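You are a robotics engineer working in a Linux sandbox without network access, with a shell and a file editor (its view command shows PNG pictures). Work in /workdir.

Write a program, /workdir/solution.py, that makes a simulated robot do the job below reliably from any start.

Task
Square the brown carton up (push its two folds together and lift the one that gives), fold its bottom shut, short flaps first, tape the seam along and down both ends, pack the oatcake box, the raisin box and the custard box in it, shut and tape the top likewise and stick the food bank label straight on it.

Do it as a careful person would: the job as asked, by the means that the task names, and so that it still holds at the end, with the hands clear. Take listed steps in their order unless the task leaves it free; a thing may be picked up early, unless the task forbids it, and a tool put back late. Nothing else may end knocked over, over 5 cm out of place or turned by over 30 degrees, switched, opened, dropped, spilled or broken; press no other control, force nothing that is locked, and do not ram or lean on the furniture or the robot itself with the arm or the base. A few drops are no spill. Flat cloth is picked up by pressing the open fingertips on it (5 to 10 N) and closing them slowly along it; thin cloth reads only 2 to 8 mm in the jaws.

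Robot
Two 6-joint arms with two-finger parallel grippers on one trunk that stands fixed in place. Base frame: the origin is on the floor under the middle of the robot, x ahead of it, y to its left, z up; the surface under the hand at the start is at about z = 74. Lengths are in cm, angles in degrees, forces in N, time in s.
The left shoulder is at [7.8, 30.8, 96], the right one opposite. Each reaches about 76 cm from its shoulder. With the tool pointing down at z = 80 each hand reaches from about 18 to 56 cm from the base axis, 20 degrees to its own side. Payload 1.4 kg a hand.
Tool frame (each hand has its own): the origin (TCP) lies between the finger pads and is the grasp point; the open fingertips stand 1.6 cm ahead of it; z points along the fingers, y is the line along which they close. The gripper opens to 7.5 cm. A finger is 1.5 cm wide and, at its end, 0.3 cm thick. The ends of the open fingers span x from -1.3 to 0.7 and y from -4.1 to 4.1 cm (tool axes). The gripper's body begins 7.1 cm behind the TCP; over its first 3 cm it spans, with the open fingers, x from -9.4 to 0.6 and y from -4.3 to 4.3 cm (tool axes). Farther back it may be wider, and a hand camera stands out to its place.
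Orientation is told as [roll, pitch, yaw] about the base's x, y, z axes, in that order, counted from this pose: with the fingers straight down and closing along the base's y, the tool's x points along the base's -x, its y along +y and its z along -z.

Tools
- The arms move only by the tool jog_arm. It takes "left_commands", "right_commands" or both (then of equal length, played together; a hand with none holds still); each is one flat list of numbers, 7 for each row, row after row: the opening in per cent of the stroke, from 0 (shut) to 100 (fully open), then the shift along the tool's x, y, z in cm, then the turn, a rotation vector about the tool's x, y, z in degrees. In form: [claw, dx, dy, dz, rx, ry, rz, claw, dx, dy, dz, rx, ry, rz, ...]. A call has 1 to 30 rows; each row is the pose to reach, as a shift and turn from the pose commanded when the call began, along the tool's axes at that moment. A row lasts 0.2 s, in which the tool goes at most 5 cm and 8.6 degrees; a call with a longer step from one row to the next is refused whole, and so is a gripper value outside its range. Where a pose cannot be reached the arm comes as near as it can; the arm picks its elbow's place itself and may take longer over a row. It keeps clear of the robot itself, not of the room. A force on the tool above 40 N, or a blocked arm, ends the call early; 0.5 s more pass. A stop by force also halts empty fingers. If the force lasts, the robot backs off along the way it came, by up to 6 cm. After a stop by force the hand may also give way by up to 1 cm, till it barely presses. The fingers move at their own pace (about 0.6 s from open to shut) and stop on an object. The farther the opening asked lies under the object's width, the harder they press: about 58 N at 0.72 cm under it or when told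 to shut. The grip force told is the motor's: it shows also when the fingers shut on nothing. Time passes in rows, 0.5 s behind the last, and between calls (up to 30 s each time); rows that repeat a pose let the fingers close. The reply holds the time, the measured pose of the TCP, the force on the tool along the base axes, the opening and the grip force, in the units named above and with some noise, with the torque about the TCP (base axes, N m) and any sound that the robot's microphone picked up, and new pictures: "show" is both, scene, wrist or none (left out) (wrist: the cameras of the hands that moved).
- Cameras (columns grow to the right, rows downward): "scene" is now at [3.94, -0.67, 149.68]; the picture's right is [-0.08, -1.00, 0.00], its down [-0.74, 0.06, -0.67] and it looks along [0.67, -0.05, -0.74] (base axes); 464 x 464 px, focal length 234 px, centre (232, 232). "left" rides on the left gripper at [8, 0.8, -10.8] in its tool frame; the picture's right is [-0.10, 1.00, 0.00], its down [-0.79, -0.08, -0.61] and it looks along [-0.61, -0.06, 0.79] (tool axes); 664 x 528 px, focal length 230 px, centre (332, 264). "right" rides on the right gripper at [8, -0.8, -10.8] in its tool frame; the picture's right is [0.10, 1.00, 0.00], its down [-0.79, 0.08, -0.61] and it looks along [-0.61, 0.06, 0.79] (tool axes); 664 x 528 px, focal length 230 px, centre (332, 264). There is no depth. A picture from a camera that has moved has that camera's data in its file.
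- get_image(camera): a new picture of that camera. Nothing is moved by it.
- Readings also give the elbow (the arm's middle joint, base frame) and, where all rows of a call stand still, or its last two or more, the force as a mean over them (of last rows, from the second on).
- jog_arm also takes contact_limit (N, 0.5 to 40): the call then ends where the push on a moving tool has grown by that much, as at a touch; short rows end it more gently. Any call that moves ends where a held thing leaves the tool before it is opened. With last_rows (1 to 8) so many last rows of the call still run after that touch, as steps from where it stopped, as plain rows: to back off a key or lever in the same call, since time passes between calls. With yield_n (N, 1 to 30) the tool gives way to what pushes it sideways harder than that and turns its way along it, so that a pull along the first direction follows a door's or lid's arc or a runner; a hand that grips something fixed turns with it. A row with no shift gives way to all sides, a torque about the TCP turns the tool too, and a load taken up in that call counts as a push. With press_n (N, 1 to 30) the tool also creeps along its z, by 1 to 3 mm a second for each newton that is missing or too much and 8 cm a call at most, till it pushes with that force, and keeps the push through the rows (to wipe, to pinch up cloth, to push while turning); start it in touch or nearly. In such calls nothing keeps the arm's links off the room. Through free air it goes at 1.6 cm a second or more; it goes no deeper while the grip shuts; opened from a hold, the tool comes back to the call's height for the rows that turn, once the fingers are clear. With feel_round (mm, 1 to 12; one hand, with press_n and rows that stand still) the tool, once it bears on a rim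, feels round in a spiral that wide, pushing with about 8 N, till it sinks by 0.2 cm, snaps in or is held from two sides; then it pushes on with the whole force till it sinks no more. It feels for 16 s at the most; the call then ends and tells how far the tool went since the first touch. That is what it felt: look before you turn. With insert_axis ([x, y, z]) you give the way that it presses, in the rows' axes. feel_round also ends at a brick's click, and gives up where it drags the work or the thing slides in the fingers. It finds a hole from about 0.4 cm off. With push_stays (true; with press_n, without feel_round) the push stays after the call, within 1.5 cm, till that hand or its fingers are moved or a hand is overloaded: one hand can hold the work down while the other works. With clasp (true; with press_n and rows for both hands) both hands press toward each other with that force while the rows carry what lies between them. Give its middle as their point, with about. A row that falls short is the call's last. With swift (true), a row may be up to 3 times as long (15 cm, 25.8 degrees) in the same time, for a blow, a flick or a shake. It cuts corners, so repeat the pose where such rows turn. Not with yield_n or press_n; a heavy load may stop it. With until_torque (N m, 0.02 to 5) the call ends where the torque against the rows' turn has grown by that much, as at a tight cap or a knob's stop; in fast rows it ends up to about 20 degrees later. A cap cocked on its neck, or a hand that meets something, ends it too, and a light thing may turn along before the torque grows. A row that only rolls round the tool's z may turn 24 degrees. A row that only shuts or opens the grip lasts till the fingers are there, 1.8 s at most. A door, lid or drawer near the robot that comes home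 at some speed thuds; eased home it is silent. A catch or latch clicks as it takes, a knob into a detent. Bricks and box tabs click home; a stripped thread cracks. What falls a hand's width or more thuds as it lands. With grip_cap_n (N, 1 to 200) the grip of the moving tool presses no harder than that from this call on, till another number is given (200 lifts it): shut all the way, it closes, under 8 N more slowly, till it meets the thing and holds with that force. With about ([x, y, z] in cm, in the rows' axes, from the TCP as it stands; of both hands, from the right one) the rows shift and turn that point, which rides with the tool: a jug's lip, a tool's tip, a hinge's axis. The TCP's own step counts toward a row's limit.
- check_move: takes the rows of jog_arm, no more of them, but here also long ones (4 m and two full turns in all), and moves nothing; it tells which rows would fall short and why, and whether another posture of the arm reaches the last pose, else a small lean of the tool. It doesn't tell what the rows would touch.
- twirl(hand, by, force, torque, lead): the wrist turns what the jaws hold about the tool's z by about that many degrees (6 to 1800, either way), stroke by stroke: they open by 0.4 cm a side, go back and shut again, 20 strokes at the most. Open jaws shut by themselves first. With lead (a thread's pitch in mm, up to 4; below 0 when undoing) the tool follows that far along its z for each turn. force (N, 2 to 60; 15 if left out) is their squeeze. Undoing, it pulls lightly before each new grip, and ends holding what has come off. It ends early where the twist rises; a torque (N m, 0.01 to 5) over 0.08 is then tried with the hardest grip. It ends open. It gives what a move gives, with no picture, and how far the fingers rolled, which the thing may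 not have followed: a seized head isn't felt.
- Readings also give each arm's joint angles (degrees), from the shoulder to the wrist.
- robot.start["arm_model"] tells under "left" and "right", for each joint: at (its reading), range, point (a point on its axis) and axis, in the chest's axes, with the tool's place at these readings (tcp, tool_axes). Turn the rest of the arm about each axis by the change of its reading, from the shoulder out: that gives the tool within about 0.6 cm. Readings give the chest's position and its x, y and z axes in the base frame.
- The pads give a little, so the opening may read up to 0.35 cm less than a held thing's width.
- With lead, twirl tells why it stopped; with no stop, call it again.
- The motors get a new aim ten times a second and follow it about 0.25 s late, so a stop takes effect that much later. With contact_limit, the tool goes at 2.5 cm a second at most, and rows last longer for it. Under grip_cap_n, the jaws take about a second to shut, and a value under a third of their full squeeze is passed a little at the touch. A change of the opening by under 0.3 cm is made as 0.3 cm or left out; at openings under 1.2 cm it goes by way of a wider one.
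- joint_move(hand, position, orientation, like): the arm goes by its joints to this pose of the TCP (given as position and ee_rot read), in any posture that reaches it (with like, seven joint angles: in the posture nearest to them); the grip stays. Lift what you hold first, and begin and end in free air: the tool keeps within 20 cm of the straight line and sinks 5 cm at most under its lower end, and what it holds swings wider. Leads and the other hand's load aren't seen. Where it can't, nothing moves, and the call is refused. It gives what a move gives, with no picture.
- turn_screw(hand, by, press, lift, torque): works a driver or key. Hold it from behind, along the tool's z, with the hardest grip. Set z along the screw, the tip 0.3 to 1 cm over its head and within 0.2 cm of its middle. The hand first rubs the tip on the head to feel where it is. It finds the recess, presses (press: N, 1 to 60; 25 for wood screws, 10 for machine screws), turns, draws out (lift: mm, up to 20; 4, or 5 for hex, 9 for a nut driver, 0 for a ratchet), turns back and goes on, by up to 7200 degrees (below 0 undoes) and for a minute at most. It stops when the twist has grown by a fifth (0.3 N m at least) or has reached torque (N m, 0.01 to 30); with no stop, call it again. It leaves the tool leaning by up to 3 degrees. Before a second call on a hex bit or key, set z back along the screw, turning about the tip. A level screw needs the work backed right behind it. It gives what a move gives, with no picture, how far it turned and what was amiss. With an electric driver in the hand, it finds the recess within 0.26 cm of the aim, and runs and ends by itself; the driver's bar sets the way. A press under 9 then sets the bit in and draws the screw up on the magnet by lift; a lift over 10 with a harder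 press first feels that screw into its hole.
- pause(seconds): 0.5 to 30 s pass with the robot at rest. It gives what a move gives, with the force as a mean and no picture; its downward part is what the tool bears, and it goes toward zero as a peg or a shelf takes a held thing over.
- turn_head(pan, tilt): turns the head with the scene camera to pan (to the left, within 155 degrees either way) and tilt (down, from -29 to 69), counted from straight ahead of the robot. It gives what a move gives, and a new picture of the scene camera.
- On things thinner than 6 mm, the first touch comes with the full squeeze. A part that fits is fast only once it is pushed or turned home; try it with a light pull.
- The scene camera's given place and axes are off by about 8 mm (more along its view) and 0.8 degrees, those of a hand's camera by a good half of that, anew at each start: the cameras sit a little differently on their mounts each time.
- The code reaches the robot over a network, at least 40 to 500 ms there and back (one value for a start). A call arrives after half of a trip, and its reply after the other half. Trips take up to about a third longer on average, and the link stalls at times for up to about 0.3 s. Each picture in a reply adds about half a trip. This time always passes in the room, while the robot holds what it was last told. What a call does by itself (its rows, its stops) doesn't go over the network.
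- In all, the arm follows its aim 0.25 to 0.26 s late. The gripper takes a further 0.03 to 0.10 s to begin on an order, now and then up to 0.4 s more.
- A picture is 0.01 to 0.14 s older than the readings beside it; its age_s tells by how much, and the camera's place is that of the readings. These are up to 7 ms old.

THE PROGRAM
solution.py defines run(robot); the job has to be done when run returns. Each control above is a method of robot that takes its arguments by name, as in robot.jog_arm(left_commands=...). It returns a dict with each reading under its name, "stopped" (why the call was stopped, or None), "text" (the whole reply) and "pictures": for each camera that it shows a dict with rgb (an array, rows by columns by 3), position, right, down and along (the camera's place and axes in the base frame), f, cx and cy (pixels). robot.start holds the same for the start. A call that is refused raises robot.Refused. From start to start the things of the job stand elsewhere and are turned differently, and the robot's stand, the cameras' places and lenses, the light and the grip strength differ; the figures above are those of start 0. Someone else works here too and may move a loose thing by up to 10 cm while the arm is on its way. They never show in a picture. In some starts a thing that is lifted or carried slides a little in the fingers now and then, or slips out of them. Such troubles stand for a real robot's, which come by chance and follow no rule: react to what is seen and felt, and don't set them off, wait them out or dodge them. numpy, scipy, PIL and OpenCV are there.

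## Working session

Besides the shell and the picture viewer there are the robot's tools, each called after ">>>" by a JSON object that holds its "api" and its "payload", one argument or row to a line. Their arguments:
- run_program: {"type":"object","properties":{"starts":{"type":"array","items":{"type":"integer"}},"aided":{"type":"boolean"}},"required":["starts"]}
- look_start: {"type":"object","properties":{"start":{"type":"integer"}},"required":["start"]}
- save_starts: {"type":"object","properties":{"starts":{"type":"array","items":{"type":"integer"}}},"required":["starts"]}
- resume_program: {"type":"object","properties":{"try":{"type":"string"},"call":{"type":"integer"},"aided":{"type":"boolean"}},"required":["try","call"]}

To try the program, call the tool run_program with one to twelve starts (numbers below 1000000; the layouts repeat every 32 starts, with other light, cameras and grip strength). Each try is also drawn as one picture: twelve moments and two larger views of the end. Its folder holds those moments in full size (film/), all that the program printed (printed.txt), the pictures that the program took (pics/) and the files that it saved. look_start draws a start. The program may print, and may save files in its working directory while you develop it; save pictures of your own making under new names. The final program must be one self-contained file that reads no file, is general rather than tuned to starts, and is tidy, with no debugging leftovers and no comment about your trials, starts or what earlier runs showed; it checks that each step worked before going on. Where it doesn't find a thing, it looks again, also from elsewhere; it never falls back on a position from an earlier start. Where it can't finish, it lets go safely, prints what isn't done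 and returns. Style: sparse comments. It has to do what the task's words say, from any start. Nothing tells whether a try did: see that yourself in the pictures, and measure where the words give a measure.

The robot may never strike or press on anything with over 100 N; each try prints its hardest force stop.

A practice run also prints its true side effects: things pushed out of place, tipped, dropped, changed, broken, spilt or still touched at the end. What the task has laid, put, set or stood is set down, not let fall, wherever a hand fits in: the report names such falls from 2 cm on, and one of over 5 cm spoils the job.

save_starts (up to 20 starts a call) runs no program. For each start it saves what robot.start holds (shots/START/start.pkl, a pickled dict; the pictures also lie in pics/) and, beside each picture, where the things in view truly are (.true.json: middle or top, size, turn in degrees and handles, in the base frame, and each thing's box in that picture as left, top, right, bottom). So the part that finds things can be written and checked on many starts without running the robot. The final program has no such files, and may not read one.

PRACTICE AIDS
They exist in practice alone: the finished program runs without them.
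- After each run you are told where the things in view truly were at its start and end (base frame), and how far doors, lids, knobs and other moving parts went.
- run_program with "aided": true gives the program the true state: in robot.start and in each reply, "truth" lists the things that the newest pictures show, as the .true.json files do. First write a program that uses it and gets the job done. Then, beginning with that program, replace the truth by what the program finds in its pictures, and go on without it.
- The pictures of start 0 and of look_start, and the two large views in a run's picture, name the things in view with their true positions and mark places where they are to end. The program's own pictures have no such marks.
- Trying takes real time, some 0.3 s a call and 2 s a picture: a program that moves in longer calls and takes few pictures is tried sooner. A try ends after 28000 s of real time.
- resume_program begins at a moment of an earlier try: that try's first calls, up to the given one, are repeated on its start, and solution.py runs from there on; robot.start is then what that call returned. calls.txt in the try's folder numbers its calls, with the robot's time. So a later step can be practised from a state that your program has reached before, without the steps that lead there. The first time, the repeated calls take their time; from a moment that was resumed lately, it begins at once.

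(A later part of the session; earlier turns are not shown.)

>>> {"api": "run_program", "payload": {
  "starts": [2,5,8,13,17,18,21,22,25,26,29,31],
  "aided": true
}}

```text
start 2: the program ran to its end; ended at 504 s after 316 calls; force stops 1, the hardest at 60 N; side effects: none; picture: runs/101_start2/film.png
truly, at the start (base frame, cm): brown carton middle [37.0, -12.5, 74.2], turned -90.0 degrees; oatcake box middle [26.3, 6.2, 76.0], turned -99.0 degrees; brown carton inside top [32.5, -12.5, 81.8], turned -90.0 degrees; raisin box middle [37.3, 6.3, 75.8], turned 72.0 degrees; custard box middle [48.2, 11.4, 76.1], turned -106.0 degrees; food bank label middle [59.0, 0.0, 81.5], turned -90.0 degrees; brown carton left bottom flap middle [28.5, -9.0, 74.8], turned to 0.0 degrees (shut 90.0, open 0.0); brown carton front bottom flap middle [28.1, -12.5, 74.2], turned to 0.0 degrees (shut 90.0, open 0.0); brown carton left wall middle [37.0, -9.0, 74.8], turned to 2.0 degrees (shut 90.0, open 0.0); brown carton back bottom flap middle [28.1, -27.5, 75.1], turned to 0.0 degrees (shut 90.0, open 0.0); brown carton back wall middle [37.0, -27.5, 75.1], turned to 178.0 degrees (shut 90.0, open 0.0); brown carton left top flap middle [45.5, -9.0, 74.8], turned to 0.0 degrees (shut 90.0, open 0.0); brown carton front top flap middle [45.9, -12.5, 74.2], turned to 0.0 degrees (shut 90.0, open 0.0); brown carton back top flap middle [45.9, -27.5, 75.1], turned to 0.0 degrees (shut 90.0, open 0.0); label feeder middle [61.6, 0.0, 77.7], turned -90.0 degrees; red tape gun middle [43.4, -49.6, 76.9], turned 10.0 degrees
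truly, at the end (base frame, cm): brown carton middle [29.7, 0.8, 86.6], turned -104.0 degrees; oatcake box middle [28.2, 36.6, 76.0], turned -3.0 degrees; raisin box middle [40.3, 45.6, 75.8], turned -4.0 degrees; custard box middle [27.0, 45.1, 76.1], turned 176.0 degrees; food bank label middle [61.3, 0.0, 81.5], turned -90.0 degrees; brown carton front bottom flap middle [32.7, 0.1, 94.0], turned to 53.0 degrees (shut 90.0, open 0.0); brown carton back bottom flap middle [44.4, -3.4, 95.5], turned to 1.5 degrees (shut 90.0, open 0.0); brown carton right bottom flap middle [35.5, -8.5, 91.1], turned to 93.0 degrees (shut 90.0, open 0.0); brown carton left bottom flap middle [38.7, 5.9, 91.3], turned to 90.1 degrees (shut 90.0, open 0.0); brown carton back wall middle [44.5, -3.4, 86.6], turned to 92.5 degrees (shut 90.0, open 0.0); brown carton right wall middle [34.5, -12.2, 86.6], turned to 87.5 degrees (shut 90.0, open 0.0); brown carton left wall middle [39.7, 9.6, 86.6], turned to 87.5 degrees (shut 90.0, open 0.0); brown carton back top flap middle [44.5, -3.4, 77.8], turned to 0.2 degrees (shut 90.0, open 0.0); brown carton left top flap middle [39.7, 9.6, 78.2], turned to -0.1 degrees (shut 90.0, open 0.0); label feeder middle [63.9, 0.0, 77.7], turned -90.0 degrees
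truly, parts that move: brown carton left bottom flap turns from 90 (shut) to 0 (open) degrees: 0 at the start, 0 to 153.4 on the way, 90.1 at the end; brown carton front bottom flap turns from 90 (shut) to 0 (open) degrees: 0 at the start, -11.2 to 90.3 on the way, 53 at the end; brown carton left wall turns from 90 (shut) to 0 (open) degrees: 2 at the start, 2 to 134.5 on the way, 87.5 at the end; brown carton back bottom flap turns from 90 (shut) to 0 (open) degrees: 0 at the start, -8.9 to 13.6 on the way, 1.5 at the end; brown carton back wall turns from 90 (shut) to 0 (open) degrees: 178 at the start, 45.5 to 178 on the way, 92.5 at the end; brown carton left top flap turns from 90 (shut) to 0 (open) degrees: 0 at the start, -0.1 to 0 on the way, -0.1 at the end; brown carton front top flap turns from 90 (shut) to 0 (open) degrees: 0 at the start, 0 to 7 on the way, 0.8 at the end; brown carton back top flap turns from 90 (shut) to 0 (open) degrees: 0 at the start, -6 to 1.8 on the way, 0.2 at the end
square_up: the fold did not come up
fold_long: a flap does not follow the finger
  ! t374 stopped in row 2 (right hand): the force on the tool passed its limit at 60 N (the readings are from after the stop); the commanded pose is now the measured one
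fold_long: a long flap still stands
fold_long: a flap does not follow the finger
TROUBLE long1 a flap does not follow the finger 500.6
END long1 500.6

start 5: the program ran to its end; ended at 1185 s after 703 calls; force stops 0; side effects: none; picture: runs/101_start5/film.png
truly, at the start (base frame, cm): brown carton middle [47.4, -6.6, 74.2], turned -93.0 degrees; oatcake box middle [38.2, 20.4, 76.0], turned -72.0 degrees; brown carton inside top [42.9, -6.4, 81.8], turned -93.0 degrees; raisin box middle [48.5, 13.3, 75.8], turned -81.0 degrees; custard box middle [50.9, 29.0, 76.1], turned -107.0 degrees; food bank label middle [61.1, 10.3, 81.5], turned -124.0 degrees; brown carton back bottom flap middle [37.7, -21.1, 75.1], turned to 0.0 degrees (shut 90.0, open 0.0); brown carton front bottom flap middle [38.5, -6.1, 74.2], turned to 0.0 degrees (shut 90.0, open 0.0); brown carton left bottom flap middle [39.1, -2.6, 74.8], turned to 0.0 degrees (shut 90.0, open 0.0); brown carton back wall middle [46.6, -21.6, 75.1], turned to 178.0 degrees (shut 90.0, open 0.0); brown carton left wall middle [47.6, -3.1, 74.8], turned to 2.0 degrees (shut 90.0, open 0.0); label feeder middle [63.3, 8.8, 77.7], turned -124.0 degrees; brown carton back top flap middle [55.5, -22.0, 75.1], turned to 0.0 degrees (shut 90.0, open 0.0); brown carton front top flap middle [56.3, -7.1, 74.2], turned to 0.0 degrees (shut 90.0, open 0.0); brown carton left top flap middle [56.1, -3.5, 74.8], turned to 0.0 degrees (shut 90.0, open 0.0)
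truly, at the end (base frame, cm): brown carton middle [38.3, -3.8, 79.2], turned 86.0 degrees; oatcake box middle [42.1, -4.7, 76.8], turned 85.0 degrees; raisin box middle [49.3, -4.6, 76.7], turned 85.0 degrees; custard box middle [44.4, -5.6, 80.9], turned 176.0 degrees; food bank label middle [63.8, 8.5, 81.5], turned -124.0 degrees; brown carton front top flap middle [38.5, -3.9, 88.1], turned to 5.8 degrees (shut 90.0, open 0.0); brown carton left top flap middle [45.2, -11.8, 85.2], turned to 71.6 degrees (shut 90.0, open 0.0); brown carton right top flap middle [46.5, 3.1, 84.8], turned to 79.3 degrees (shut 90.0, open 0.0); brown carton back top flap middle [53.4, -4.7, 88.4], turned to 1.3 degrees (shut 90.0, open 0.0); brown carton left wall middle [45.1, -15.5, 79.4], turned to 89.1 degrees (shut 90.0, open 0.0); brown carton right wall middle [46.8, 6.8, 79.4], turned to 89.1 degrees (shut 90.0, open 0.0); brown carton right bottom flap middle [46.6, 3.0, 74.7], turned to 89.7 degrees (shut 90.0, open 0.0); brown carton back wall middle [53.6, -4.8, 79.5], turned to 90.9 degrees (shut 90.0, open 0.0); brown carton left bottom flap middle [45.4, -11.7, 74.7], turned to 89.7 degrees (shut 90.0, open 0.0); brown carton back bottom flap middle [49.9, -4.5, 74.3], turned to 89.0 degrees (shut 90.0, open 0.0); label feeder middle [66.0, 7.1, 77.7], turned -124.0 degrees
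truly, parts that move: brown carton back bottom flap turns from 90 (shut) to 0 (open) degrees: 0 at the start, -1.1 to 90.3 on the way, 89 at the end; brown carton front bottom flap turns from 90 (shut) to 0 (open) degrees: 0 at the start, -2.1 to 90.3 on the way, 89.7 at the end; brown carton left bottom flap turns from 90 (shut) to 0 (open) degrees: 0 at the start, 0 to 149.5 on the way, 89.7 at the end; brown carton back wall turns from 90 (shut) to 0 (open) degrees: 178 at the start, 45 to 178 on the way, 90.9 at the end; brown carton left wall turns from 90 (shut) to 0 (open) degrees: 2 at the start, 2 to 135 on the way, 89.1 at the end; brown carton back top flap turns from 90 (shut) to 0 (open) degrees: 0 at the start, -0.9 to 7.8 on the way, 1.3 at the end; brown carton front top flap turns from 90 (shut) to 0 (open) degrees: 0 at the start, -1.8 to 20.1 on the way, 5.8 at the end; brown carton left top flap turns from 90 (shut) to 0 (open) degrees: 0 at the start, -0.2 to 97.1 on the way, 71.6 at the end
tape_end: the tape does not cover the seam and the end
tape_end: the tape gun sits askew in the hand
  ! t663 stopped in row 5 (right hand): the held thing left the tool; the commanded pose is now the measured one
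tape_end: an arm was stopped
topple: the carton did not tip over
fold_long: a flap does not follow the finger
fold_long: a flap does not follow the finger
fold_long: a flap does not follow the finger
TROUBLE long2 a flap does not follow the finger 1182.0
END long2 1182.0

start 8: the program ran to its end; ended at 313 s after 166 calls; force stops 0; side effects: none; picture: runs/101_start8/film.png
truly, at the start (base frame, cm): brown carton middle [38.0, -4.2, 74.2], turned -60.0 degrees; oatcake box middle [31.1, 27.0, 76.0], turned -86.0 degrees; brown carton inside top [34.1, -6.4, 81.8], turned -60.0 degrees; raisin box middle [40.2, 18.2, 75.8], turned -109.0 degrees; custard box middle [51.5, 26.8, 76.1], turned 120.0 degrees; food bank label middle [60.9, 8.3, 81.5], turned -76.0 degrees; brown carton left bottom flap middle [28.9, -5.5, 74.8], turned to 0.0 degrees (shut 90.0, open 0.0); brown carton front bottom flap middle [30.3, -8.7, 74.2], turned to 0.0 degrees (shut 90.0, open 0.0); brown carton left wall middle [36.2, -1.2, 74.8], turned to 2.0 degrees (shut 90.0, open 0.0); brown carton left top flap middle [43.5, 3.1, 74.8], turned to 0.0 degrees (shut 90.0, open 0.0); brown carton front top flap middle [45.6, 0.3, 74.2], turned to 0.0 degrees (shut 90.0, open 0.0); brown carton back bottom flap middle [37.9, -21.6, 75.1], turned to 0.0 degrees (shut 90.0, open 0.0); brown carton back wall middle [45.6, -17.1, 75.1], turned to 178.0 degrees (shut 90.0, open 0.0); brown carton back top flap middle [53.2, -12.6, 75.1], turned to 0.0 degrees (shut 90.0, open 0.0); label feeder middle [63.4, 9.0, 77.7], turned -76.0 degrees; red tape gun middle [42.3, -37.7, 76.9], turned 11.0 degrees
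truly, at the end (base frame, cm): brown carton middle [43.3, 2.9, 74.2], turned -97.0 degrees; oatcake box middle [32.2, 55.6, 76.0], turned 0.0 degrees; brown carton inside top [38.9, 3.5, 81.8], turned -97.0 degrees; raisin box middle [37.9, 47.9, 75.8], turned 180.0 degrees; custard box middle [27.4, 44.6, 76.1], turned 90.0 degrees; food bank label middle [62.6, 8.8, 81.5], turned -76.0 degrees; brown carton front bottom flap middle [34.5, 4.0, 74.2], turned to 0.3 degrees (shut 90.0, open 0.0); brown carton left bottom flap middle [35.3, 7.5, 74.8], turned to -0.1 degrees (shut 90.0, open 0.0); brown carton back bottom flap middle [32.6, -10.9, 75.1], turned to 0.3 degrees (shut 90.0, open 0.0); brown carton right bottom flap middle [32.6, -14.4, 74.4], turned to 0.1 degrees (shut 90.0, open 0.0); brown carton left wall middle [43.7, 6.4, 74.8], turned to 2.0 degrees (shut 90.0, open 0.0); brown carton back wall middle [41.5, -12.0, 75.1], turned to 178.0 degrees (shut 90.0, open 0.0); brown carton right wall middle [41.0, -15.5, 74.4], turned to 2.0 degrees (shut 90.0, open 0.0); brown carton back top flap middle [50.3, -13.0, 75.1], turned to 0.3 degrees (shut 90.0, open 0.0); brown carton front top flap middle [52.1, 1.8, 74.2], turned to 0.2 degrees (shut 90.0, open 0.0); brown carton left top flap middle [52.2, 5.4, 74.8], turned to 0.2 degrees (shut 90.0, open 0.0)
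truly, parts that move: brown carton left bottom flap turns from 90 (shut) to 0 (open) degrees: 0 at the start, -0.1 to 0.3 on the way, -0.1 at the end; brown carton front bottom flap turns from 90 (shut) to 0 (open) degrees: 0 at the start, -0.2 to 0.3 on the way, 0.3 at the end; brown carton left wall turns from 90 (shut) to 0 (open) degrees: 2 at the start, 2 to 2 on the way, 2 at the end; brown carton left top flap turns from 90 (shut) to 0 (open) degrees: 0 at the start, 0 to 0.2 on the way, 0.2 at the end; brown carton front top flap turns from 90 (shut) to 0 (open) degrees: 0 at the start, 0 to 0.3 on the way, 0.2 at the end; brown carton back bottom flap turns from 90 (shut) to 0 (open) degrees: 0 at the start, 0 to 0.5 on the way, 0.3 at the end; brown carton back wall turns from 90 (shut) to 0 (open) degrees: 178 at the start, 178 to 178 on the way, 178 at the end; brown carton back top flap turns from 90 (shut) to 0 (open) degrees: 0 at the start, 0 to 0.3 on the way, 0.3 at the end
square_up: the fold did not come up
square_up: the fold did not come up
square_up: the fold did not come up
TROUBLE square the fold did not come up 310.3
END square 310.3

start 13: the program ran to its end; ended at 1259 s after 595 calls; force stops 0; side effects: none; picture: runs/101_start13/film.png
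truly, at the start (base frame, cm): brown carton middle [42.0, -17.5, 74.2], turned -90.0 degrees; oatcake box middle [28.8, 11.6, 76.0], turned -104.0 degrees; brown carton inside top [37.5, -17.5, 81.8], turned -90.0 degrees; raisin box middle [41.0, 5.0, 75.8], turned -94.0 degrees; custard box middle [51.6, 9.0, 76.1], turned 53.0 degrees; food bank label middle [64.0, -5.0, 81.5], turned -90.0 degrees; brown carton front bottom flap middle [33.1, -17.5, 74.2], turned to 0.0 degrees (shut 90.0, open 0.0); brown carton left bottom flap middle [33.5, -14.0, 74.8], turned to 0.0 degrees (shut 90.0, open 0.0); brown carton back bottom flap middle [33.1, -32.5, 75.1], turned to 0.0 degrees (shut 90.0, open 0.0); brown carton left wall middle [42.0, -14.0, 74.8], turned to 2.0 degrees (shut 90.0, open 0.0); brown carton back wall middle [42.0, -32.5, 75.1], turned to 178.0 degrees (shut 90.0, open 0.0); brown carton left top flap middle [50.5, -14.0, 74.8], turned to 0.0 degrees (shut 90.0, open 0.0); brown carton front top flap middle [50.9, -17.5, 74.2], turned to 0.0 degrees (shut 90.0, open 0.0); brown carton back top flap middle [50.9, -32.5, 75.1], turned to 0.0 degrees (shut 90.0, open 0.0); label feeder middle [66.6, -5.0, 77.7], turned -90.0 degrees; red tape gun middle [48.4, -54.6, 76.9], turned 10.0 degrees
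truly, at the end (base frame, cm): brown carton middle [45.6, -0.1, 79.2], turned -85.0 degrees; food bank label middle [40.4, 0.2, 84.6], turned -174.0 degrees; red tape gun middle [48.8, -57.1, 76.9], turned 17.0 degrees
truly, parts that move: brown carton front bottom flap turns from 90 (shut) to 0 (open) degrees: 0 at the start, -2.4 to 90.3 on the way, 90 at the end; brown carton left bottom flap turns from 90 (shut) to 0 (open) degrees: 0 at the start, 0 to 153.1 on the way, 89.7 at the end; brown carton back bottom flap turns from 90 (shut) to 0 (open) degrees: 0 at the start, -5.1 to 90.3 on the way, 90 at the end; brown carton left wall turns from 90 (shut) to 0 (open) degrees: 2 at the start, 2 to 135 on the way, 89.5 at the end; brown carton back wall turns from 90 (shut) to 0 (open) degrees: 178 at the start, 45 to 178 on the way, 90.5 at the end; brown carton left top flap turns from 90 (shut) to 0 (open) degrees: 0 at the start, 0 to 96.8 on the way, 90 at the end; brown carton front top flap turns from 90 (shut) to 0 (open) degrees: 0 at the start, -0.8 to 90.3 on the way, 90.3 at the end; brown carton back top flap turns from 90 (shut) to 0 (open) degrees: 0 at the start, -1.8 to 90.3 on the way, 90 at the end
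clear_table: the custard box has moved
topple: the carton did not tip over
stand_up: the carton did not stand up
smooth_label: the label does not lie straight on the top
smooth_label: the label does not lie straight on the top
smooth_label: the label does not lie straight on the top
TROUBLE smooth the label does not lie straight on the top 1252.5
END smooth 1252.5

start 17: the program ran to its end; ended at 298 s after 142 calls; force stops 0; side effects: none; picture: runs/101_start17/film.png
truly, at the start (base frame, cm): brown carton middle [32.6, -13.0, 74.2], turned -89.0 degrees; oatcake box middle [25.5, 7.2, 76.0], turned -102.0 degrees; brown carton inside top [28.1, -13.1, 81.8], turned -89.0 degrees; raisin box middle [37.7, 6.2, 75.8], turned -94.0 degrees; custard box middle [53.7, 10.7, 76.1], turned 171.0 degrees; food bank label middle [54.4, -7.9, 81.5], turned -88.0 degrees; brown carton left wall middle [32.5, -9.5, 74.8], turned to 2.0 degrees (shut 90.0, open 0.0); brown carton left bottom flap middle [24.0, -9.6, 74.8], turned to 0.0 degrees (shut 90.0, open 0.0); brown carton front bottom flap middle [23.7, -13.1, 74.2], turned to 0.0 degrees (shut 90.0, open 0.0); brown carton back wall middle [32.8, -28.0, 75.1], turned to 178.0 degrees (shut 90.0, open 0.0); brown carton back bottom flap middle [24.0, -28.1, 75.1], turned to 0.0 degrees (shut 90.0, open 0.0); brown carton left top flap middle [41.0, -9.3, 74.8], turned to 0.0 degrees (shut 90.0, open 0.0); brown carton front top flap middle [41.5, -12.8, 74.2], turned to 0.0 degrees (shut 90.0, open 0.0); brown carton back top flap middle [41.7, -27.8, 75.1], turned to 0.0 degrees (shut 90.0, open 0.0); label feeder middle [57.0, -7.8, 77.7], turned -88.0 degrees
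truly, at the end (base frame, cm): brown carton middle [41.2, -1.7, 74.2], turned -91.0 degrees; oatcake box middle [28.6, 30.4, 76.0], turned 2.0 degrees; brown carton inside top [36.7, -1.6, 81.9], turned -91.0 degrees; raisin box middle [41.7, 38.5, 75.8], turned -88.0 degrees; custard box middle [31.0, 39.9, 76.1], turned -177.0 degrees; food bank label middle [58.5, -7.9, 81.5], turned -88.0 degrees; brown carton front bottom flap middle [32.3, -1.5, 74.2], turned to 0.0 degrees (shut 90.0, open 0.0); brown carton left bottom flap middle [32.7, 2.0, 74.8], turned to 0.4 degrees (shut 90.0, open 0.0); brown carton back bottom flap middle [32.1, -16.5, 75.1], turned to 0.5 degrees (shut 90.0, open 0.0); brown carton left wall middle [41.2, 1.8, 74.8], turned to 2.0 degrees (shut 90.0, open 0.0); brown carton right bottom flap middle [32.4, -20.0, 74.4], turned to -0.1 degrees (shut 90.0, open 0.0); brown carton back wall middle [41.0, -16.7, 75.1], turned to 178.0 degrees (shut 90.0, open 0.0); brown carton left top flap middle [49.7, 1.7, 74.8], turned to -0.0 degrees (shut 90.0, open 0.0); brown carton front top flap middle [50.1, -1.8, 74.2], turned to 0.3 degrees (shut 90.0, open 0.0); brown carton back top flap middle [49.9, -16.8, 75.1], turned to 0.3 degrees (shut 90.0, open 0.0); label feeder middle [61.2, -7.7, 77.7], turned -88.0 degrees
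truly, parts that move: brown carton left wall turns from 90 (shut) to 0 (open) degrees: 2 at the start, 2 to 2 on the way, 2 at the end; brown carton left bottom flap turns from 90 (shut) to 0 (open) degrees: 0 at the start, 0 to 0.5 on the way, 0.4 at the end; brown carton front bottom flap turns from 90 (shut) to 0 (open) degrees: 0 at the start, -0.1 to 0.1 on the way, 0 at the end; brown carton back wall turns from 90 (shut) to 0 (open) degrees: 178 at the start, 178 to 178 on the way, 178 at the end; brown carton back bottom flap turns from 90 (shut) to 0 (open) degrees: 0 at the start, 0 to 0.6 on the way, 0.5 at the end; brown carton left top flap turns from 90 (shut) to 0 (open) degrees: 0 at the start, 0 to 0.2 on the way, -0 at the end; brown carton front top flap turns from 90 (shut) to 0 (open) degrees: 0 at the start, 0 to 0.3 on the way, 0.3 at the end; brown carton back top flap turns from 90 (shut) to 0 (open) degrees: 0 at the start, 0 to 0.4 on the way, 0.3 at the end
square_up: the fold did not come up
square_up: the fold did not come up
square_up: the fold did not come up
TROUBLE square the fold did not come up 294.9
END square 294.9

start 18: the program ran to its end; ended at 547 s after 296 calls; force stops 0; side effects: none; picture: runs/101_start18/film.png
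truly, at the start (base frame, cm): brown carton middle [38.9, -15.7, 74.2], turned -97.0 degrees; oatcake box middle [27.0, 14.4, 76.0], turned 83.0 degrees; brown carton inside top [34.4, -15.2, 81.8], turned -97.0 degrees; raisin box middle [38.3, 5.5, 75.8], turned -98.0 degrees; custard box middle [47.0, 7.4, 76.1], turned -91.0 degrees; food bank label middle [59.6, 6.5, 81.5], turned -56.0 degrees; brown carton left wall middle [39.3, -12.2, 74.8], turned to 2.0 degrees (shut 90.0, open 0.0); brown carton left bottom flap middle [30.9, -11.2, 74.8], turned to 0.0 degrees (shut 90.0, open 0.0); brown carton front bottom flap middle [30.1, -14.6, 74.2], turned to 0.0 degrees (shut 90.0, open 0.0); brown carton left top flap middle [47.7, -13.2, 74.8], turned to 0.0 degrees (shut 90.0, open 0.0); brown carton back wall middle [37.1, -30.6, 75.1], turned to 178.0 degrees (shut 90.0, open 0.0); brown carton front top flap middle [47.7, -16.7, 74.2], turned to 0.0 degrees (shut 90.0, open 0.0); brown carton back bottom flap middle [28.3, -29.5, 75.1], turned to 0.0 degrees (shut 90.0, open 0.0); brown carton back top flap middle [45.9, -31.6, 75.1], turned to 0.0 degrees (shut 90.0, open 0.0); label feeder middle [61.7, 8.0, 77.7], turned -56.0 degrees; red tape gun middle [41.2, -53.9, 76.9], turned 25.0 degrees
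truly, at the end (base frame, cm): brown carton middle [31.5, -1.5, 86.6], turned -84.0 degrees; oatcake box middle [28.3, 46.3, 76.0], turned 0.0 degrees; raisin box middle [40.3, 44.3, 75.8], turned -88.0 degrees; custard box middle [27.0, 35.7, 76.1], turned -89.0 degrees; food bank label middle [62.9, 8.7, 81.5], turned -57.0 degrees; red tape gun middle [54.8, -46.4, 76.9], turned 48.0 degrees; carton leaflet middle [78.5, -44.6, 87.3], turned -89.0 degrees; brown carton right wall middle [40.3, -12.2, 86.6], turned to 87.5 degrees (shut 90.0, open 0.0); brown carton right top flap middle [40.2, -12.2, 78.2], turned to -0.7 degrees (shut 90.0, open 0.0)
truly, parts that move: brown carton left wall turns from 90 (shut) to 0 (open) degrees: 2 at the start, 2 to 135 on the way, 87.5 at the end; brown carton left bottom flap turns from 90 (shut) to 0 (open) degrees: 0 at the start, -0.3 to 147.3 on the way, 90 at the end; brown carton front bottom flap turns from 90 (shut) to 0 (open) degrees: 0 at the start, -5.9 to 90.3 on the way, 90.3 at the end; brown carton left top flap turns from 90 (shut) to 0 (open) degrees: 0 at the start, 0 to 1.2 on the way, 1.1 at the end; brown carton back wall turns from 90 (shut) to 0 (open) degrees: 178 at the start, 45 to 178 on the way, 92.6 at the end; brown carton front top flap turns from 90 (shut) to 0 (open) degrees: 0 at the start, -0.2 to 4.1 on the way, 1.4 at the end; brown carton back bottom flap turns from 90 (shut) to 0 (open) degrees: 0 at the start, -3.2 to 90.3 on the way, 88 at the end; brown carton back top flap turns from 90 (shut) to 0 (open) degrees: 0 at the start, 0 to 1.7 on the way, 0.5 at the end
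square_up: the fold did not come up
square_up: the fold did not come up
  ! t410 stopped in row 6 (right hand): the held thing left the tool; the commanded pose is now the measured one
tape_end: an arm was stopped
  ! t501 heard: thud
  ! t501 stopped in row 22 (right hand): the held thing left the tool; the commanded pose is now the measured one
tape_end: an arm was stopped on its way
  ! t542 right hand out of reach, approached as far as the arm can: row 1 (row 1: the arm can't take that pose from this posture; short by 0.0 cm and 3.0 degrees)
tape_end: an arm was stopped
TROUBLE tape1 an arm was stopped 543.6
END tape1 543.6

start 21: the program ran to its end; ended at 302 s after 173 calls; force stops 0; side effects: wj carton back top is still touched; wj carton back bottom is still touched; picture: runs/101_start21/film.png
truly, at the start (base frame, cm): brown carton middle [45.4, -4.2, 74.2], turned -64.0 degrees; oatcake box middle [40.3, 24.4, 76.0], turned 80.0 degrees; brown carton inside top [41.4, -6.2, 81.8], turned -64.0 degrees; raisin box middle [49.9, 17.3, 75.8], turned -104.0 degrees; custard box middle [58.7, 22.5, 76.1], turned -95.0 degrees; food bank label middle [71.2, 16.1, 81.5], turned -119.0 degrees; brown carton left bottom flap middle [36.2, -4.8, 74.8], turned to 0.0 degrees (shut 90.0, open 0.0); brown carton front bottom flap middle [37.4, -8.1, 74.2], turned to 0.0 degrees (shut 90.0, open 0.0); brown carton left wall middle [43.9, -1.1, 74.8], turned to 2.0 degrees (shut 90.0, open 0.0); brown carton back bottom flap middle [43.9, -21.6, 75.1], turned to 0.0 degrees (shut 90.0, open 0.0); brown carton back wall middle [51.9, -17.8, 75.1], turned to 178.0 degrees (shut 90.0, open 0.0); brown carton left top flap middle [51.5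, 2.6, 74.8], turned to 0.0 degrees (shut 90.0, open 0.0); brown carton front top flap middle [53.4, -0.4, 74.2], turned to 0.0 degrees (shut 90.0, open 0.0); brown carton back top flap middle [59.9, -13.9, 75.1], turned to 0.0 degrees (shut 90.0, open 0.0); red tape gun middle [52.1, -43.5, 76.9], turned 14.0 degrees
truly, at the end (base frame, cm): brown carton middle [34.2, -42.7, 93.2], turned 116.0 degrees; oatcake box middle [37.4, 51.9, 76.0], turned 93.0 degrees; brown carton inside top [27.5, -47.8, 95.8], turned 116.0 degrees; raisin box middle [37.6, 37.7, 75.8], turned -87.0 degrees; food bank label middle [71.2, 16.1, 81.5], turned -119.0 degrees; brown carton back bottom flap middle [21.6, -51.9, 98.8], turned to 19.7 degrees (shut 90.0, open 0.0); brown carton right bottom flap middle [24.5, -42.1, 100.0], turned to 92.1 degrees (shut 90.0, open 0.0); brown carton back wall middle [19.7, -47.6, 91.4], turned to 92.6 degrees (shut 90.0, open 0.0); brown carton right wall middle [22.8, -36.6, 98.3], turned to 87.4 degrees (shut 90.0, open 0.0); brown carton front bottom flap middle [32.0, -47.8, 99.0], turned to 51.6 degrees (shut 90.0, open 0.0); brown carton left bottom flap middle [30.2, -53.2, 92.3], turned to 90.3 degrees (shut 90.0, open 0.0); brown carton back top flap middle [19.3, -42.7, 84.0], turned to 5.1 degrees (shut 90.0, open 0.0); brown carton right top flap middle [22.2, -32.1, 91.1], turned to 1.4 degrees (shut 90.0, open 0.0); brown carton left wall middle [31.1, -53.7, 86.3], turned to 87.4 degrees (shut 90.0, open 0.0); brown carton front top flap middle [33.0, -38.1, 85.7], turned to 7.9 degrees (shut 90.0, open 0.0); brown carton left top flap middle [30.4, -49.1, 79.2], turned to -0.6 degrees (shut 90.0, open 0.0)
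truly, parts that move: brown carton left bottom flap turns from 90 (shut) to 0 (open) degrees: 0 at the start, 0 to 153.4 on the way, 90.3 at the end; brown carton front bottom flap turns from 90 (shut) to 0 (open) degrees: 0 at the start, -1.6 to 90.3 on the way, 51.6 at the end; brown carton left wall turns from 90 (shut) to 0 (open) degrees: 2 at the start, 2 to 135 on the way, 87.4 at the end; brown carton back bottom flap turns from 90 (shut) to 0 (open) degrees: 0 at the start, -7.1 to 24.8 on the way, 19.7 at the end; brown carton back wall turns from 90 (shut) to 0 (open) degrees: 178 at the start, 45 to 178 on the way, 92.6 at the end; brown carton left top flap turns from 90 (shut) to 0 (open) degrees: 0 at the start, -1.2 to 0 on the way, -0.6 at the end; brown carton front top flap turns from 90 (shut) to 0 (open) degrees: 0 at the start, 0 to 18.5 on the way, 7.9 at the end; brown carton back top flap turns from 90 (shut) to 0 (open) degrees: 0 at the start, -1 to 5.1 on the way, 5.1 at the end
tape_end: no place to take the tape gun from
tape_end: no place to take the tape gun from
tape_end: no place to take the tape gun from
TROUBLE tape1 no place to take the tape gun from 294.6
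END tape1 294.6

start 22: the program ran to its end; ended at 1198 s after 620 calls; force stops 0; side effects: raisin box was let fall 2 cm into its place; picture: runs/101_start22/film.png
truly, at the start (base frame, cm): brown carton middle [47.8, -13.4, 74.2], turned -80.0 degrees; oatcake box middle [30.9, 8.1, 76.0], turned -90.0 degrees; brown carton inside top [43.4, -14.2, 81.8], turned -80.0 degrees; raisin box middle [39.5, 11.1, 75.8], turned -74.0 degrees; custard box middle [50.5, 16.2, 76.1], turned 100.0 degrees; food bank label middle [60.3, 7.9, 81.5], turned -98.0 degrees; brown carton front bottom flap middle [39.1, -14.9, 74.2], turned to 0.0 degrees (shut 90.0, open 0.0); brown carton left bottom flap middle [38.9, -11.4, 74.8], turned to 0.0 degrees (shut 90.0, open 0.0); brown carton back bottom flap middle [41.7, -29.7, 75.1], turned to 0.0 degrees (shut 90.0, open 0.0); brown carton left wall middle [47.2, -9.9, 74.8], turned to 2.0 degrees (shut 90.0, open 0.0); brown carton back wall middle [50.4, -28.2, 75.1], turned to 178.0 degrees (shut 90.0, open 0.0); brown carton left top flap middle [55.6, -8.5, 74.8], turned to 0.0 degrees (shut 90.0, open 0.0); brown carton front top flap middle [56.6, -11.9, 74.2], turned to 0.0 degrees (shut 90.0, open 0.0); brown carton back top flap middle [59.2, -26.6, 75.1], turned to 0.0 degrees (shut 90.0, open 0.0); label feeder middle [62.9, 7.6, 77.7], turned -98.0 degrees; red tape gun middle [48.8, -49.7, 76.9], turned 3.0 degrees
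truly, at the end (base frame, cm): brown carton middle [33.1, -1.4, 79.2], turned 93.0 degrees; oatcake box middle [37.2, -3.7, 76.7], turned -96.0 degrees; brown carton inside top [40.8, -1.0, 74.8], turned 93.0 degrees; raisin box middle [45.4, -1.9, 76.4], turned 93.0 degrees; custard box middle [39.7, -3.7, 80.8], turned 2.0 degrees; brown carton right top flap middle [40.5, 6.5, 83.9], turned to 89.9 degrees (shut 90.0, open 0.0); red tape gun middle [48.6, -52.8, 76.9], turned 32.0 degrees; brown carton right wall middle [40.3, 10.3, 79.2], turned to 88.6 degrees (shut 90.0, open 0.0); brown carton front top flap middle [37.0, -1.2, 84.3], turned to 90.3 degrees (shut 90.0, open 0.0); brown carton back top flap middle [44.7, -0.5, 84.3], turned to 90.2 degrees (shut 90.0, open 0.0); brown carton right bottom flap middle [40.5, 6.5, 74.5], turned to 89.7 degrees (shut 90.0, open 0.0); brown carton back wall middle [48.5, -0.3, 79.2], turned to 91.4 degrees (shut 90.0, open 0.0); brown carton left top flap middle [41.1, -8.2, 83.9], turned to 89.9 degrees (shut 90.0, open 0.0); brown carton back bottom flap middle [44.7, -0.5, 74.2], turned to 90.0 degrees (shut 90.0, open 0.0); brown carton left bottom flap middle [41.1, -8.2, 74.5], turned to 89.7 degrees (shut 90.0, open 0.0); brown carton left wall middle [41.4, -12.0, 79.2], turned to 88.6 degrees (shut 90.0, open 0.0)
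truly, parts that move: brown carton front bottom flap turns from 90 (shut) to 0 (open) degrees: 0 at the start, -2.1 to 90.3 on the way, 90 at the end; brown carton left bottom flap turns from 90 (shut) to 0 (open) degrees: 0 at the start, -0.1 to 146.3 on the way, 89.7 at the end; brown carton back bottom flap turns from 90 (shut) to 0 (open) degrees: 0 at the start, -7 to 90.3 on the way, 90 at the end; brown carton left wall turns from 90 (shut) to 0 (open) degrees: 2 at the start, 2 to 135 on the way, 88.6 at the end; brown carton back wall turns from 90 (shut) to 0 (open) degrees: 178 at the start, 45 to 178 on the way, 91.4 at the end; brown carton left top flap turns from 90 (shut) to 0 (open) degrees: 0 at the start, -2 to 96.9 on the way, 89.9 at the end; brown carton front top flap turns from 90 (shut) to 0 (open) degrees: 0 at the start, -2.6 to 90.3 on the way, 90.3 at the end; brown carton back top flap turns from 90 (shut) to 0 (open) degrees: 0 at the start, -5.1 to 90.3 on the way, 90.2 at the end
topple: the carton did not tip over
  ! t988 right hand out of reach, approached as far as the arm can: row 1 (row 1: the arm can't take that pose from this posture; short by 0.0 cm and 3.0 degrees)
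tape_end: an arm was stopped
  ! t1101 stopped in row 7 (right hand): the held thing left the tool; the commanded pose is now the measured one
tape_end: an arm was stopped
  ! t1188 right hand out of reach, approached as far as the arm can: row 1 (row 1: the arm can't take that pose from this posture; short by 0.0 cm and 3.0 degrees)
tape_end: an arm was stopped
TROUBLE tape3 an arm was stopped 1194.5
END tape3 1194.5

start 25: the program ran to its end; ended at 350 s after 150 calls; force stops 0; side effects: none; picture: runs/101_start25/film.png
truly, at the start (base frame, cm): brown carton middle [34.1, -6.2, 74.2], turned -88.0 degrees; oatcake box middle [24.9, 30.9, 76.0], turned -91.0 degrees; brown carton inside top [29.7, -6.4, 81.8], turned -88.0 degrees; raisin box middle [32.0, 16.7, 75.8], turned 126.0 degrees; custard box middle [48.7, 24.4, 76.1], turned -117.0 degrees; food bank label middle [57.3, 0.2, 81.5], turned -92.0 degrees; brown carton left wall middle [34.0, -2.7, 74.8], turned to 2.0 degrees (shut 90.0, open 0.0); brown carton front bottom flap middle [25.3, -6.5, 74.2], turned to 0.0 degrees (shut 90.0, open 0.0); brown carton back wall middle [34.6, -21.2, 75.1], turned to 178.0 degrees (shut 90.0, open 0.0); brown carton left bottom flap middle [25.5, -3.0, 74.8], turned to 0.0 degrees (shut 90.0, open 0.0); brown carton back bottom flap middle [25.7, -21.5, 75.1], turned to 0.0 degrees (shut 90.0, open 0.0); brown carton front top flap middle [43.0, -6.0, 74.2], turned to 0.0 degrees (shut 90.0, open 0.0); brown carton left top flap middle [42.5, -2.5, 74.8], turned to 0.0 degrees (shut 90.0, open 0.0); brown carton back top flap middle [43.5, -20.9, 75.1], turned to 0.0 degrees (shut 90.0, open 0.0); label feeder middle [59.9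, 0.1, 77.7], turned -92.0 degrees; red tape gun middle [41.3, -41.1, 76.9], turned 25.0 degrees
truly, at the end (base frame, cm): brown carton middle [43.5, -3.7, 74.2], turned -95.0 degrees; oatcake box middle [29.0, 54.2, 76.0], turned 176.0 degrees; brown carton inside top [39.1, -3.3, 81.8], turned -95.0 degrees; raisin box middle [43.3, 54.9, 75.8], turned 177.0 degrees; custard box middle [26.9, 45.0, 76.1], turned 175.0 degrees; food bank label middle [61.9, 0.1, 81.5], turned -91.0 degrees; brown carton front bottom flap middle [34.7, -3.0, 74.2], turned to 0.3 degrees (shut 90.0, open 0.0); brown carton left bottom flap middle [35.3, 0.5, 74.8], turned to -0.0 degrees (shut 90.0, open 0.0); brown carton back bottom flap middle [33.5, -17.9, 75.1], turned to 0.3 degrees (shut 90.0, open 0.0); brown carton left wall middle [43.8, -0.2, 74.8], turned to 2.0 degrees (shut 90.0, open 0.0); brown carton right bottom flap middle [33.6, -21.4, 74.4], turned to -0.0 degrees (shut 90.0, open 0.0); brown carton back wall middle [42.3, -18.6, 75.1], turned to 178.0 degrees (shut 90.0, open 0.0); red tape gun middle [41.3, -41.1, 76.9], turned 25.0 degrees; brown carton left top flap middle [52.3, -0.9, 74.8], turned to -0.0 degrees (shut 90.0, open 0.0); brown carton front top flap middle [52.4, -4.4, 74.2], turned to -0.0 degrees (shut 90.0, open 0.0); brown carton back top flap middle [51.2, -19.3, 75.1], turned to 0.4 degrees (shut 90.0, open 0.0)
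truly, parts that move: brown carton left wall turns from 90 (shut) to 0 (open) degrees: 2 at the start, 2 to 2 on the way, 2 at the end; brown carton front bottom flap turns from 90 (shut) to 0 (open) degrees: 0 at the start, 0 to 0.9 on the way, 0.3 at the end; brown carton back wall turns from 90 (shut) to 0 (open) degrees: 178 at the start, 178 to 178 on the way, 178 at the end; brown carton left bottom flap turns from 90 (shut) to 0 (open) degrees: 0 at the start, -0.5 to 0.2 on the way, -0 at the end; brown carton back bottom flap turns from 90 (shut) to 0 (open) degrees: 0 at the start, 0 to 0.5 on the way, 0.3 at the end; brown carton front top flap turns from 90 (shut) to 0 (open) degrees: 0 at the start, 0 to 0.6 on the way, -0 at the end; brown carton left top flap turns from 90 (shut) to 0 (open) degrees: 0 at the start, -1.1 to 0 on the way, -0 at the end; brown carton back top flap turns from 90 (shut) to 0 (open) degrees: 0 at the start, -0.7 to 0.4 on the way, 0.4 at the end
clear_table: the custard box has moved
square_up: the fold did not come up
square_up: the fold did not come up
square_up: the fold did not come up
TROUBLE square the fold did not come up 345.6
END square 345.6

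start 26: the program ran to its end; ended at 323 s after 168 calls; force stops 1, the hardest at 40 N; side effects: none; picture: runs/101_start26/film.png
truly, at the start (base frame, cm): brown carton middle [53.4, -18.8, 74.2], turned -93.0 degrees; oatcake box middle [40.5, 10.1, 76.0], turned -100.0 degrees; brown carton inside top [48.9, -18.6, 81.8], turned -93.0 degrees; raisin box middle [50.5, 3.6, 75.8], turned 97.0 degrees; custard box middle [62.2, 10.8, 76.1], turned 155.0 degrees; food bank label middle [71.4, -15.1, 81.5], turned -88.0 degrees; brown carton left bottom flap middle [45.1, -14.9, 74.8], turned to 0.0 degrees (shut 90.0, open 0.0); brown carton front bottom flap middle [44.5, -18.4, 74.2], turned to 0.0 degrees (shut 90.0, open 0.0); brown carton back bottom flap middle [43.7, -33.3, 75.1], turned to 0.0 degrees (shut 90.0, open 0.0); brown carton left wall middle [53.5, -15.3, 74.8], turned to 2.0 degrees (shut 90.0, open 0.0); brown carton back wall middle [52.6, -33.8, 75.1], turned to 178.0 degrees (shut 90.0, open 0.0); brown carton left top flap middle [62.0, -15.7, 74.8], turned to 0.0 degrees (shut 90.0, open 0.0); brown carton front top flap middle [62.2, -19.3, 74.2], turned to 0.0 degrees (shut 90.0, open 0.0)
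truly, at the end (base frame, cm): brown carton middle [47.1, -50.6, 86.6], turned 173.0 degrees; raisin box middle [53.3, 38.7, 75.8], turned 94.0 degrees; food bank label middle [71.4, -15.1, 81.5], turned -88.0 degrees; brown carton right wall middle [34.7, -56.8, 86.6], turned to 87.6 degrees (shut 90.0, open 0.0); brown carton right bottom flap middle [38.5, -57.4, 91.4], turned to 88.3 degrees (shut 90.0, open 0.0); brown carton right top flap middle [34.7, -56.7, 78.2], turned to 0.0 degrees (shut 90.0, open 0.0); brown carton front bottom flap middle [47.1, -50.5, 95.5], turned to -1.3 degrees (shut 90.0, open 0.0); brown carton back bottom flap middle [44.9, -63.5, 94.8], turned to 36.6 degrees (shut 90.0, open 0.0); brown carton back wall middle [44.6, -65.7, 86.6], turned to 92.4 degrees (shut 90.0, open 0.0); brown carton front top flap middle [47.1, -50.6, 77.8], turned to 0.6 degrees (shut 90.0, open 0.0); brown carton left bottom flap middle [53.2, -58.9, 91.3], turned to 90.0 degrees (shut 90.0, open 0.0); brown carton back top flap middle [44.6, -65.7, 77.8], turned to 0.7 degrees (shut 90.0, open 0.0); brown carton left wall middle [56.9, -59.5, 86.6], turned to 87.6 degrees (shut 90.0, open 0.0)
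truly, parts that move: brown carton left bottom flap turns from 90 (shut) to 0 (open) degrees: 0 at the start, 0 to 153.8 on the way, 90 at the end; brown carton front bottom flap turns from 90 (shut) to 0 (open) degrees: 0 at the start, -5 to 15.6 on the way, -1.3 at the end; brown carton back bottom flap turns from 90 (shut) to 0 (open) degrees: 0 at the start, -3.3 to 74.2 on the way, 36.6 at the end; brown carton left wall turns from 90 (shut) to 0 (open) degrees: 2 at the start, 2 to 135 on the way, 87.6 at the end; brown carton back wall turns from 90 (shut) to 0 (open) degrees: 178 at the start, 45 to 178 on the way, 92.4 at the end; brown carton left top flap turns from 90 (shut) to 0 (open) degrees: 0 at the start, 0 to 1.3 on the way, 1.3 at the end; brown carton front top flap turns from 90 (shut) to 0 (open) degrees: 0 at the start, 0 to 14.9 on the way, 0.6 at the end; brown carton back top flap turns from 90 (shut) to 0 (open) degrees: 0 at the start, -0.5 to 6.5 on the way, 0.7 at the end
  ! t243 stopped in row 25 (right hand): the force on the tool passed its limit at 40 N (the readings are from after the stop); the commanded pose is now the measured one
fold_long: an arm was stopped on its way
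tape_end: the tape gun has moved
tape_end: no place to take the tape gun from
tape_end: no place to take the tape gun from
TROUBLE tape1 no place to take the tape gun from 319.0
END tape1 319.0

start 29: the program ran to its end; ended at 260 s after 114 calls; force stops 0; side effects: none; picture: runs/101_start29/film.png
truly, at the start (base frame, cm): brown carton middle [44.9, -2.4, 74.2], turned -99.0 degrees; oatcake box middle [30.9, 18.7, 76.0], turned 97.0 degrees; brown carton inside top [40.5, -1.6, 81.8], turned -99.0 degrees; raisin box middle [41.6, 17.9, 75.8], turned -70.0 degrees; custard box middle [52.7, 25.6, 76.1], turned 123.0 degrees; food bank label middle [66.4, 20.6, 81.5], turned -111.0 degrees; brown carton back bottom flap middle [33.7, -15.7, 75.1], turned to 0.0 degrees (shut 90.0, open 0.0); brown carton front bottom flap middle [36.2, -0.9, 74.2], turned to 0.0 degrees (shut 90.0, open 0.0); brown carton left bottom flap middle [37.1, 2.5, 74.8], turned to 0.0 degrees (shut 90.0, open 0.0); brown carton back wall middle [42.5, -17.2, 75.1], turned to 178.0 degrees (shut 90.0, open 0.0); brown carton left wall middle [45.5, 1.1, 74.8], turned to 2.0 degrees (shut 90.0, open 0.0); brown carton back top flap middle [51.2, -18.6, 75.1], turned to 0.0 degrees (shut 90.0, open 0.0); brown carton front top flap middle [53.7, -3.8, 74.2], turned to 0.0 degrees (shut 90.0, open 0.0); brown carton left top flap middle [53.9, -0.3, 74.8], turned to 0.0 degrees (shut 90.0, open 0.0); label feeder middle [68.8, 19.7, 77.7], turned -111.0 degrees; red tape gun middle [45.9, -41.5, 76.9], turned 28.0 degrees
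truly, at the end (base frame, cm): brown carton middle [56.8, -4.5, 74.2], turned -49.0 degrees; oatcake box middle [27.7, 41.8, 76.0], turned 89.0 degrees; raisin box middle [44.4, 55.4, 75.8], turned -1.0 degrees; custard box middle [31.0, 55.1, 76.1], turned 178.0 degrees; food bank label middle [66.4, 20.6, 81.5], turned -111.0 degrees; brown carton back bottom flap middle [51.1, -11.5, 89.5], turned to -0.5 degrees (shut 90.0, open 0.0); brown carton back wall middle [57.8, -5.7, 89.5], turned to 96.1 degrees (shut 90.0, open 0.0); brown carton back top flap middle [64.5, 0.1, 89.4], turned to 0.3 degrees (shut 90.0, open 0.0); brown carton left bottom flap middle [43.5, -2.3, 81.8], turned to 0.0 degrees (shut 90.0, open 0.0); brown carton left wall middle [49.9, 3.3, 81.8], turned to 83.9 degrees (shut 90.0, open 0.0); brown carton front bottom flap middle [50.1, -10.4, 74.2], turned to 0.8 degrees (shut 90.0, open 0.0); brown carton left top flap middle [56.3, 8.9, 81.8], turned to 0.0 degrees (shut 90.0, open 0.0); brown carton front top flap middle [63.5, 1.3, 74.2], turned to 0.9 degrees (shut 90.0, open 0.0); carton leaflet middle [82.5, -27.0, 87.3], turned -87.0 degrees; label feeder middle [68.8, 19.7, 77.7], turned -111.0 degrees
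truly, parts that move: brown carton back bottom flap turns from 90 (shut) to 0 (open) degrees: 0 at the start, -4.2 to 1.6 on the way, -0.5 at the end; brown carton front bottom flap turns from 90 (shut) to 0 (open) degrees: 0 at the start, -2.3 to 1.2 on the way, 0.8 at the end; brown carton left bottom flap turns from 90 (shut) to 0 (open) degrees: 0 at the start, 0 to 0 on the way, 0 at the end; brown carton back wall turns from 90 (shut) to 0 (open) degrees: 178 at the start, 45 to 178 on the way, 96.1 at the end; brown carton left wall turns from 90 (shut) to 0 (open) degrees: 2 at the start, 2 to 135 on the way, 83.9 at the end; brown carton back top flap turns from 90 (shut) to 0 (open) degrees: 0 at the start, 0 to 0.3 on the way, 0.3 at the end; brown carton front top flap turns from 90 (shut) to 0 (open) degrees: 0 at the start, 0 to 3.7 on the way, 0.9 at the end; brown carton left top flap turns from 90 (shut) to 0 (open) degrees: 0 at the start, 0 to 0 on the way, 0 at the end
clear_table: the custard box has moved
clear_table: the raisin box has moved
  ! t205 stopped in row 8 (right hand): the held thing left the tool; the commanded pose is now the measured one
stand_up: an arm was stopped
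stand_up: missed the flap
stand_up: missed the flap
TROUBLE upend missed the flap 256.5
END upend 256.5

start 31: the program ran to its end; ended at 94 s after 58 calls; force stops 0; side effects: none; picture: runs/101_start31/film.png
truly, at the start (base frame, cm): brown carton middle [48.5, -24.5, 74.2], turned -79.0 degrees; oatcake box middle [45.3, -1.9, 76.0], turned -84.0 degrees; brown carton inside top [44.1, -25.3, 81.8], turned -79.0 degrees; raisin box middle [58.4, 13.8, 75.8], turned 69.0 degrees; custard box middle [56.3, -2.8, 76.1], turned 168.0 degrees; food bank label middle [70.1, -15.0, 81.5], turned -87.0 degrees; brown carton left bottom flap middle [39.5, -22.6, 74.8], turned to 0.0 degrees (shut 90.0, open 0.0); brown carton front bottom flap middle [39.8, -26.1, 74.2], turned to 0.0 degrees (shut 90.0, open 0.0); brown carton left wall middle [47.9, -21.0, 74.8], turned to 2.0 degrees (shut 90.0, open 0.0); brown carton back bottom flap middle [42.6, -40.9, 75.1], turned to 0.0 degrees (shut 90.0, open 0.0); brown carton back wall middle [51.3, -39.2, 75.1], turned to 178.0 degrees (shut 90.0, open 0.0); brown carton left top flap middle [56.2, -19.4, 74.8], turned to 0.0 degrees (shut 90.0, open 0.0); brown carton front top flap middle [57.2, -22.8, 74.2], turned to 0.0 degrees (shut 90.0, open 0.0); brown carton back top flap middle [60.0, -37.5, 75.1], turned to 0.0 degrees (shut 90.0, open 0.0); label feeder middle [72.7, -14.8, 77.7], turned -87.0 degrees
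truly, at the end (base frame, cm): brown carton middle [48.5, -24.5, 74.2], turned -79.0 degrees; oatcake box middle [50.2, 35.5, 76.0], turned -2.0 degrees; brown carton inside top [44.1, -25.3, 81.8], turned -79.0 degrees; custard box middle [56.3, -2.8, 76.1], turned 168.0 degrees; food bank label middle [70.1, -15.0, 81.5], turned -87.0 degrees; brown carton back bottom flap middle [42.6, -40.9, 75.1], turned to 0.0 degrees (shut 90.0, open 0.0); brown carton right bottom flap middle [43.6, -44.2, 74.4], turned to -0.0 degrees (shut 90.0, open 0.0); brown carton front bottom flap middle [39.8, -26.1, 74.2], turned to 0.0 degrees (shut 90.0, open 0.0); brown carton left bottom flap middle [39.5, -22.6, 74.8], turned to 0.0 degrees (shut 90.0, open 0.0); brown carton back wall middle [51.3, -39.2, 75.1], turned to 178.0 degrees (shut 90.0, open 0.0)
truly, parts that move: brown carton left bottom flap turns from 90 (shut) to 0 (open) degrees: 0 at the start, 0 to 0 on the way, 0 at the end; brown carton front bottom flap turns from 90 (shut) to 0 (open) degrees: 0 at the start, 0 to 0 on the way, 0 at the end; brown carton left wall turns from 90 (shut) to 0 (open) degrees: 2 at the start, 2 to 2 on the way, 2 at the end; brown carton back bottom flap turns from 90 (shut) to 0 (open) degrees: 0 at the start, 0 to 0 on the way, 0 at the end; brown carton back wall turns from 90 (shut) to 0 (open) degrees: 178 at the start, 178 to 178 on the way, 178 at the end; brown carton left top flap turns from 90 (shut) to 0 (open) degrees: 0 at the start, 0 to 0 on the way, 0 at the end; brown carton front top flap turns from 90 (shut) to 0 (open) degrees: 0 at the start, 0 to 0 on the way, 0 at the end; brown carton back top flap turns from 90 (shut) to 0 (open) degrees: 0 at the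 start, 0 to 0 on the way, 0 at the end
  ! t21 stopped in row 3 (left hand): the held thing left the tool; the commanded pose is now the measured one
clear_table: an arm was stopped on its way
clear_table: no way to move the boxes aside
clear_table: no way to move the boxes aside
TROUBLE clear no way to move the boxes aside 87.0
END clear 87.0
```

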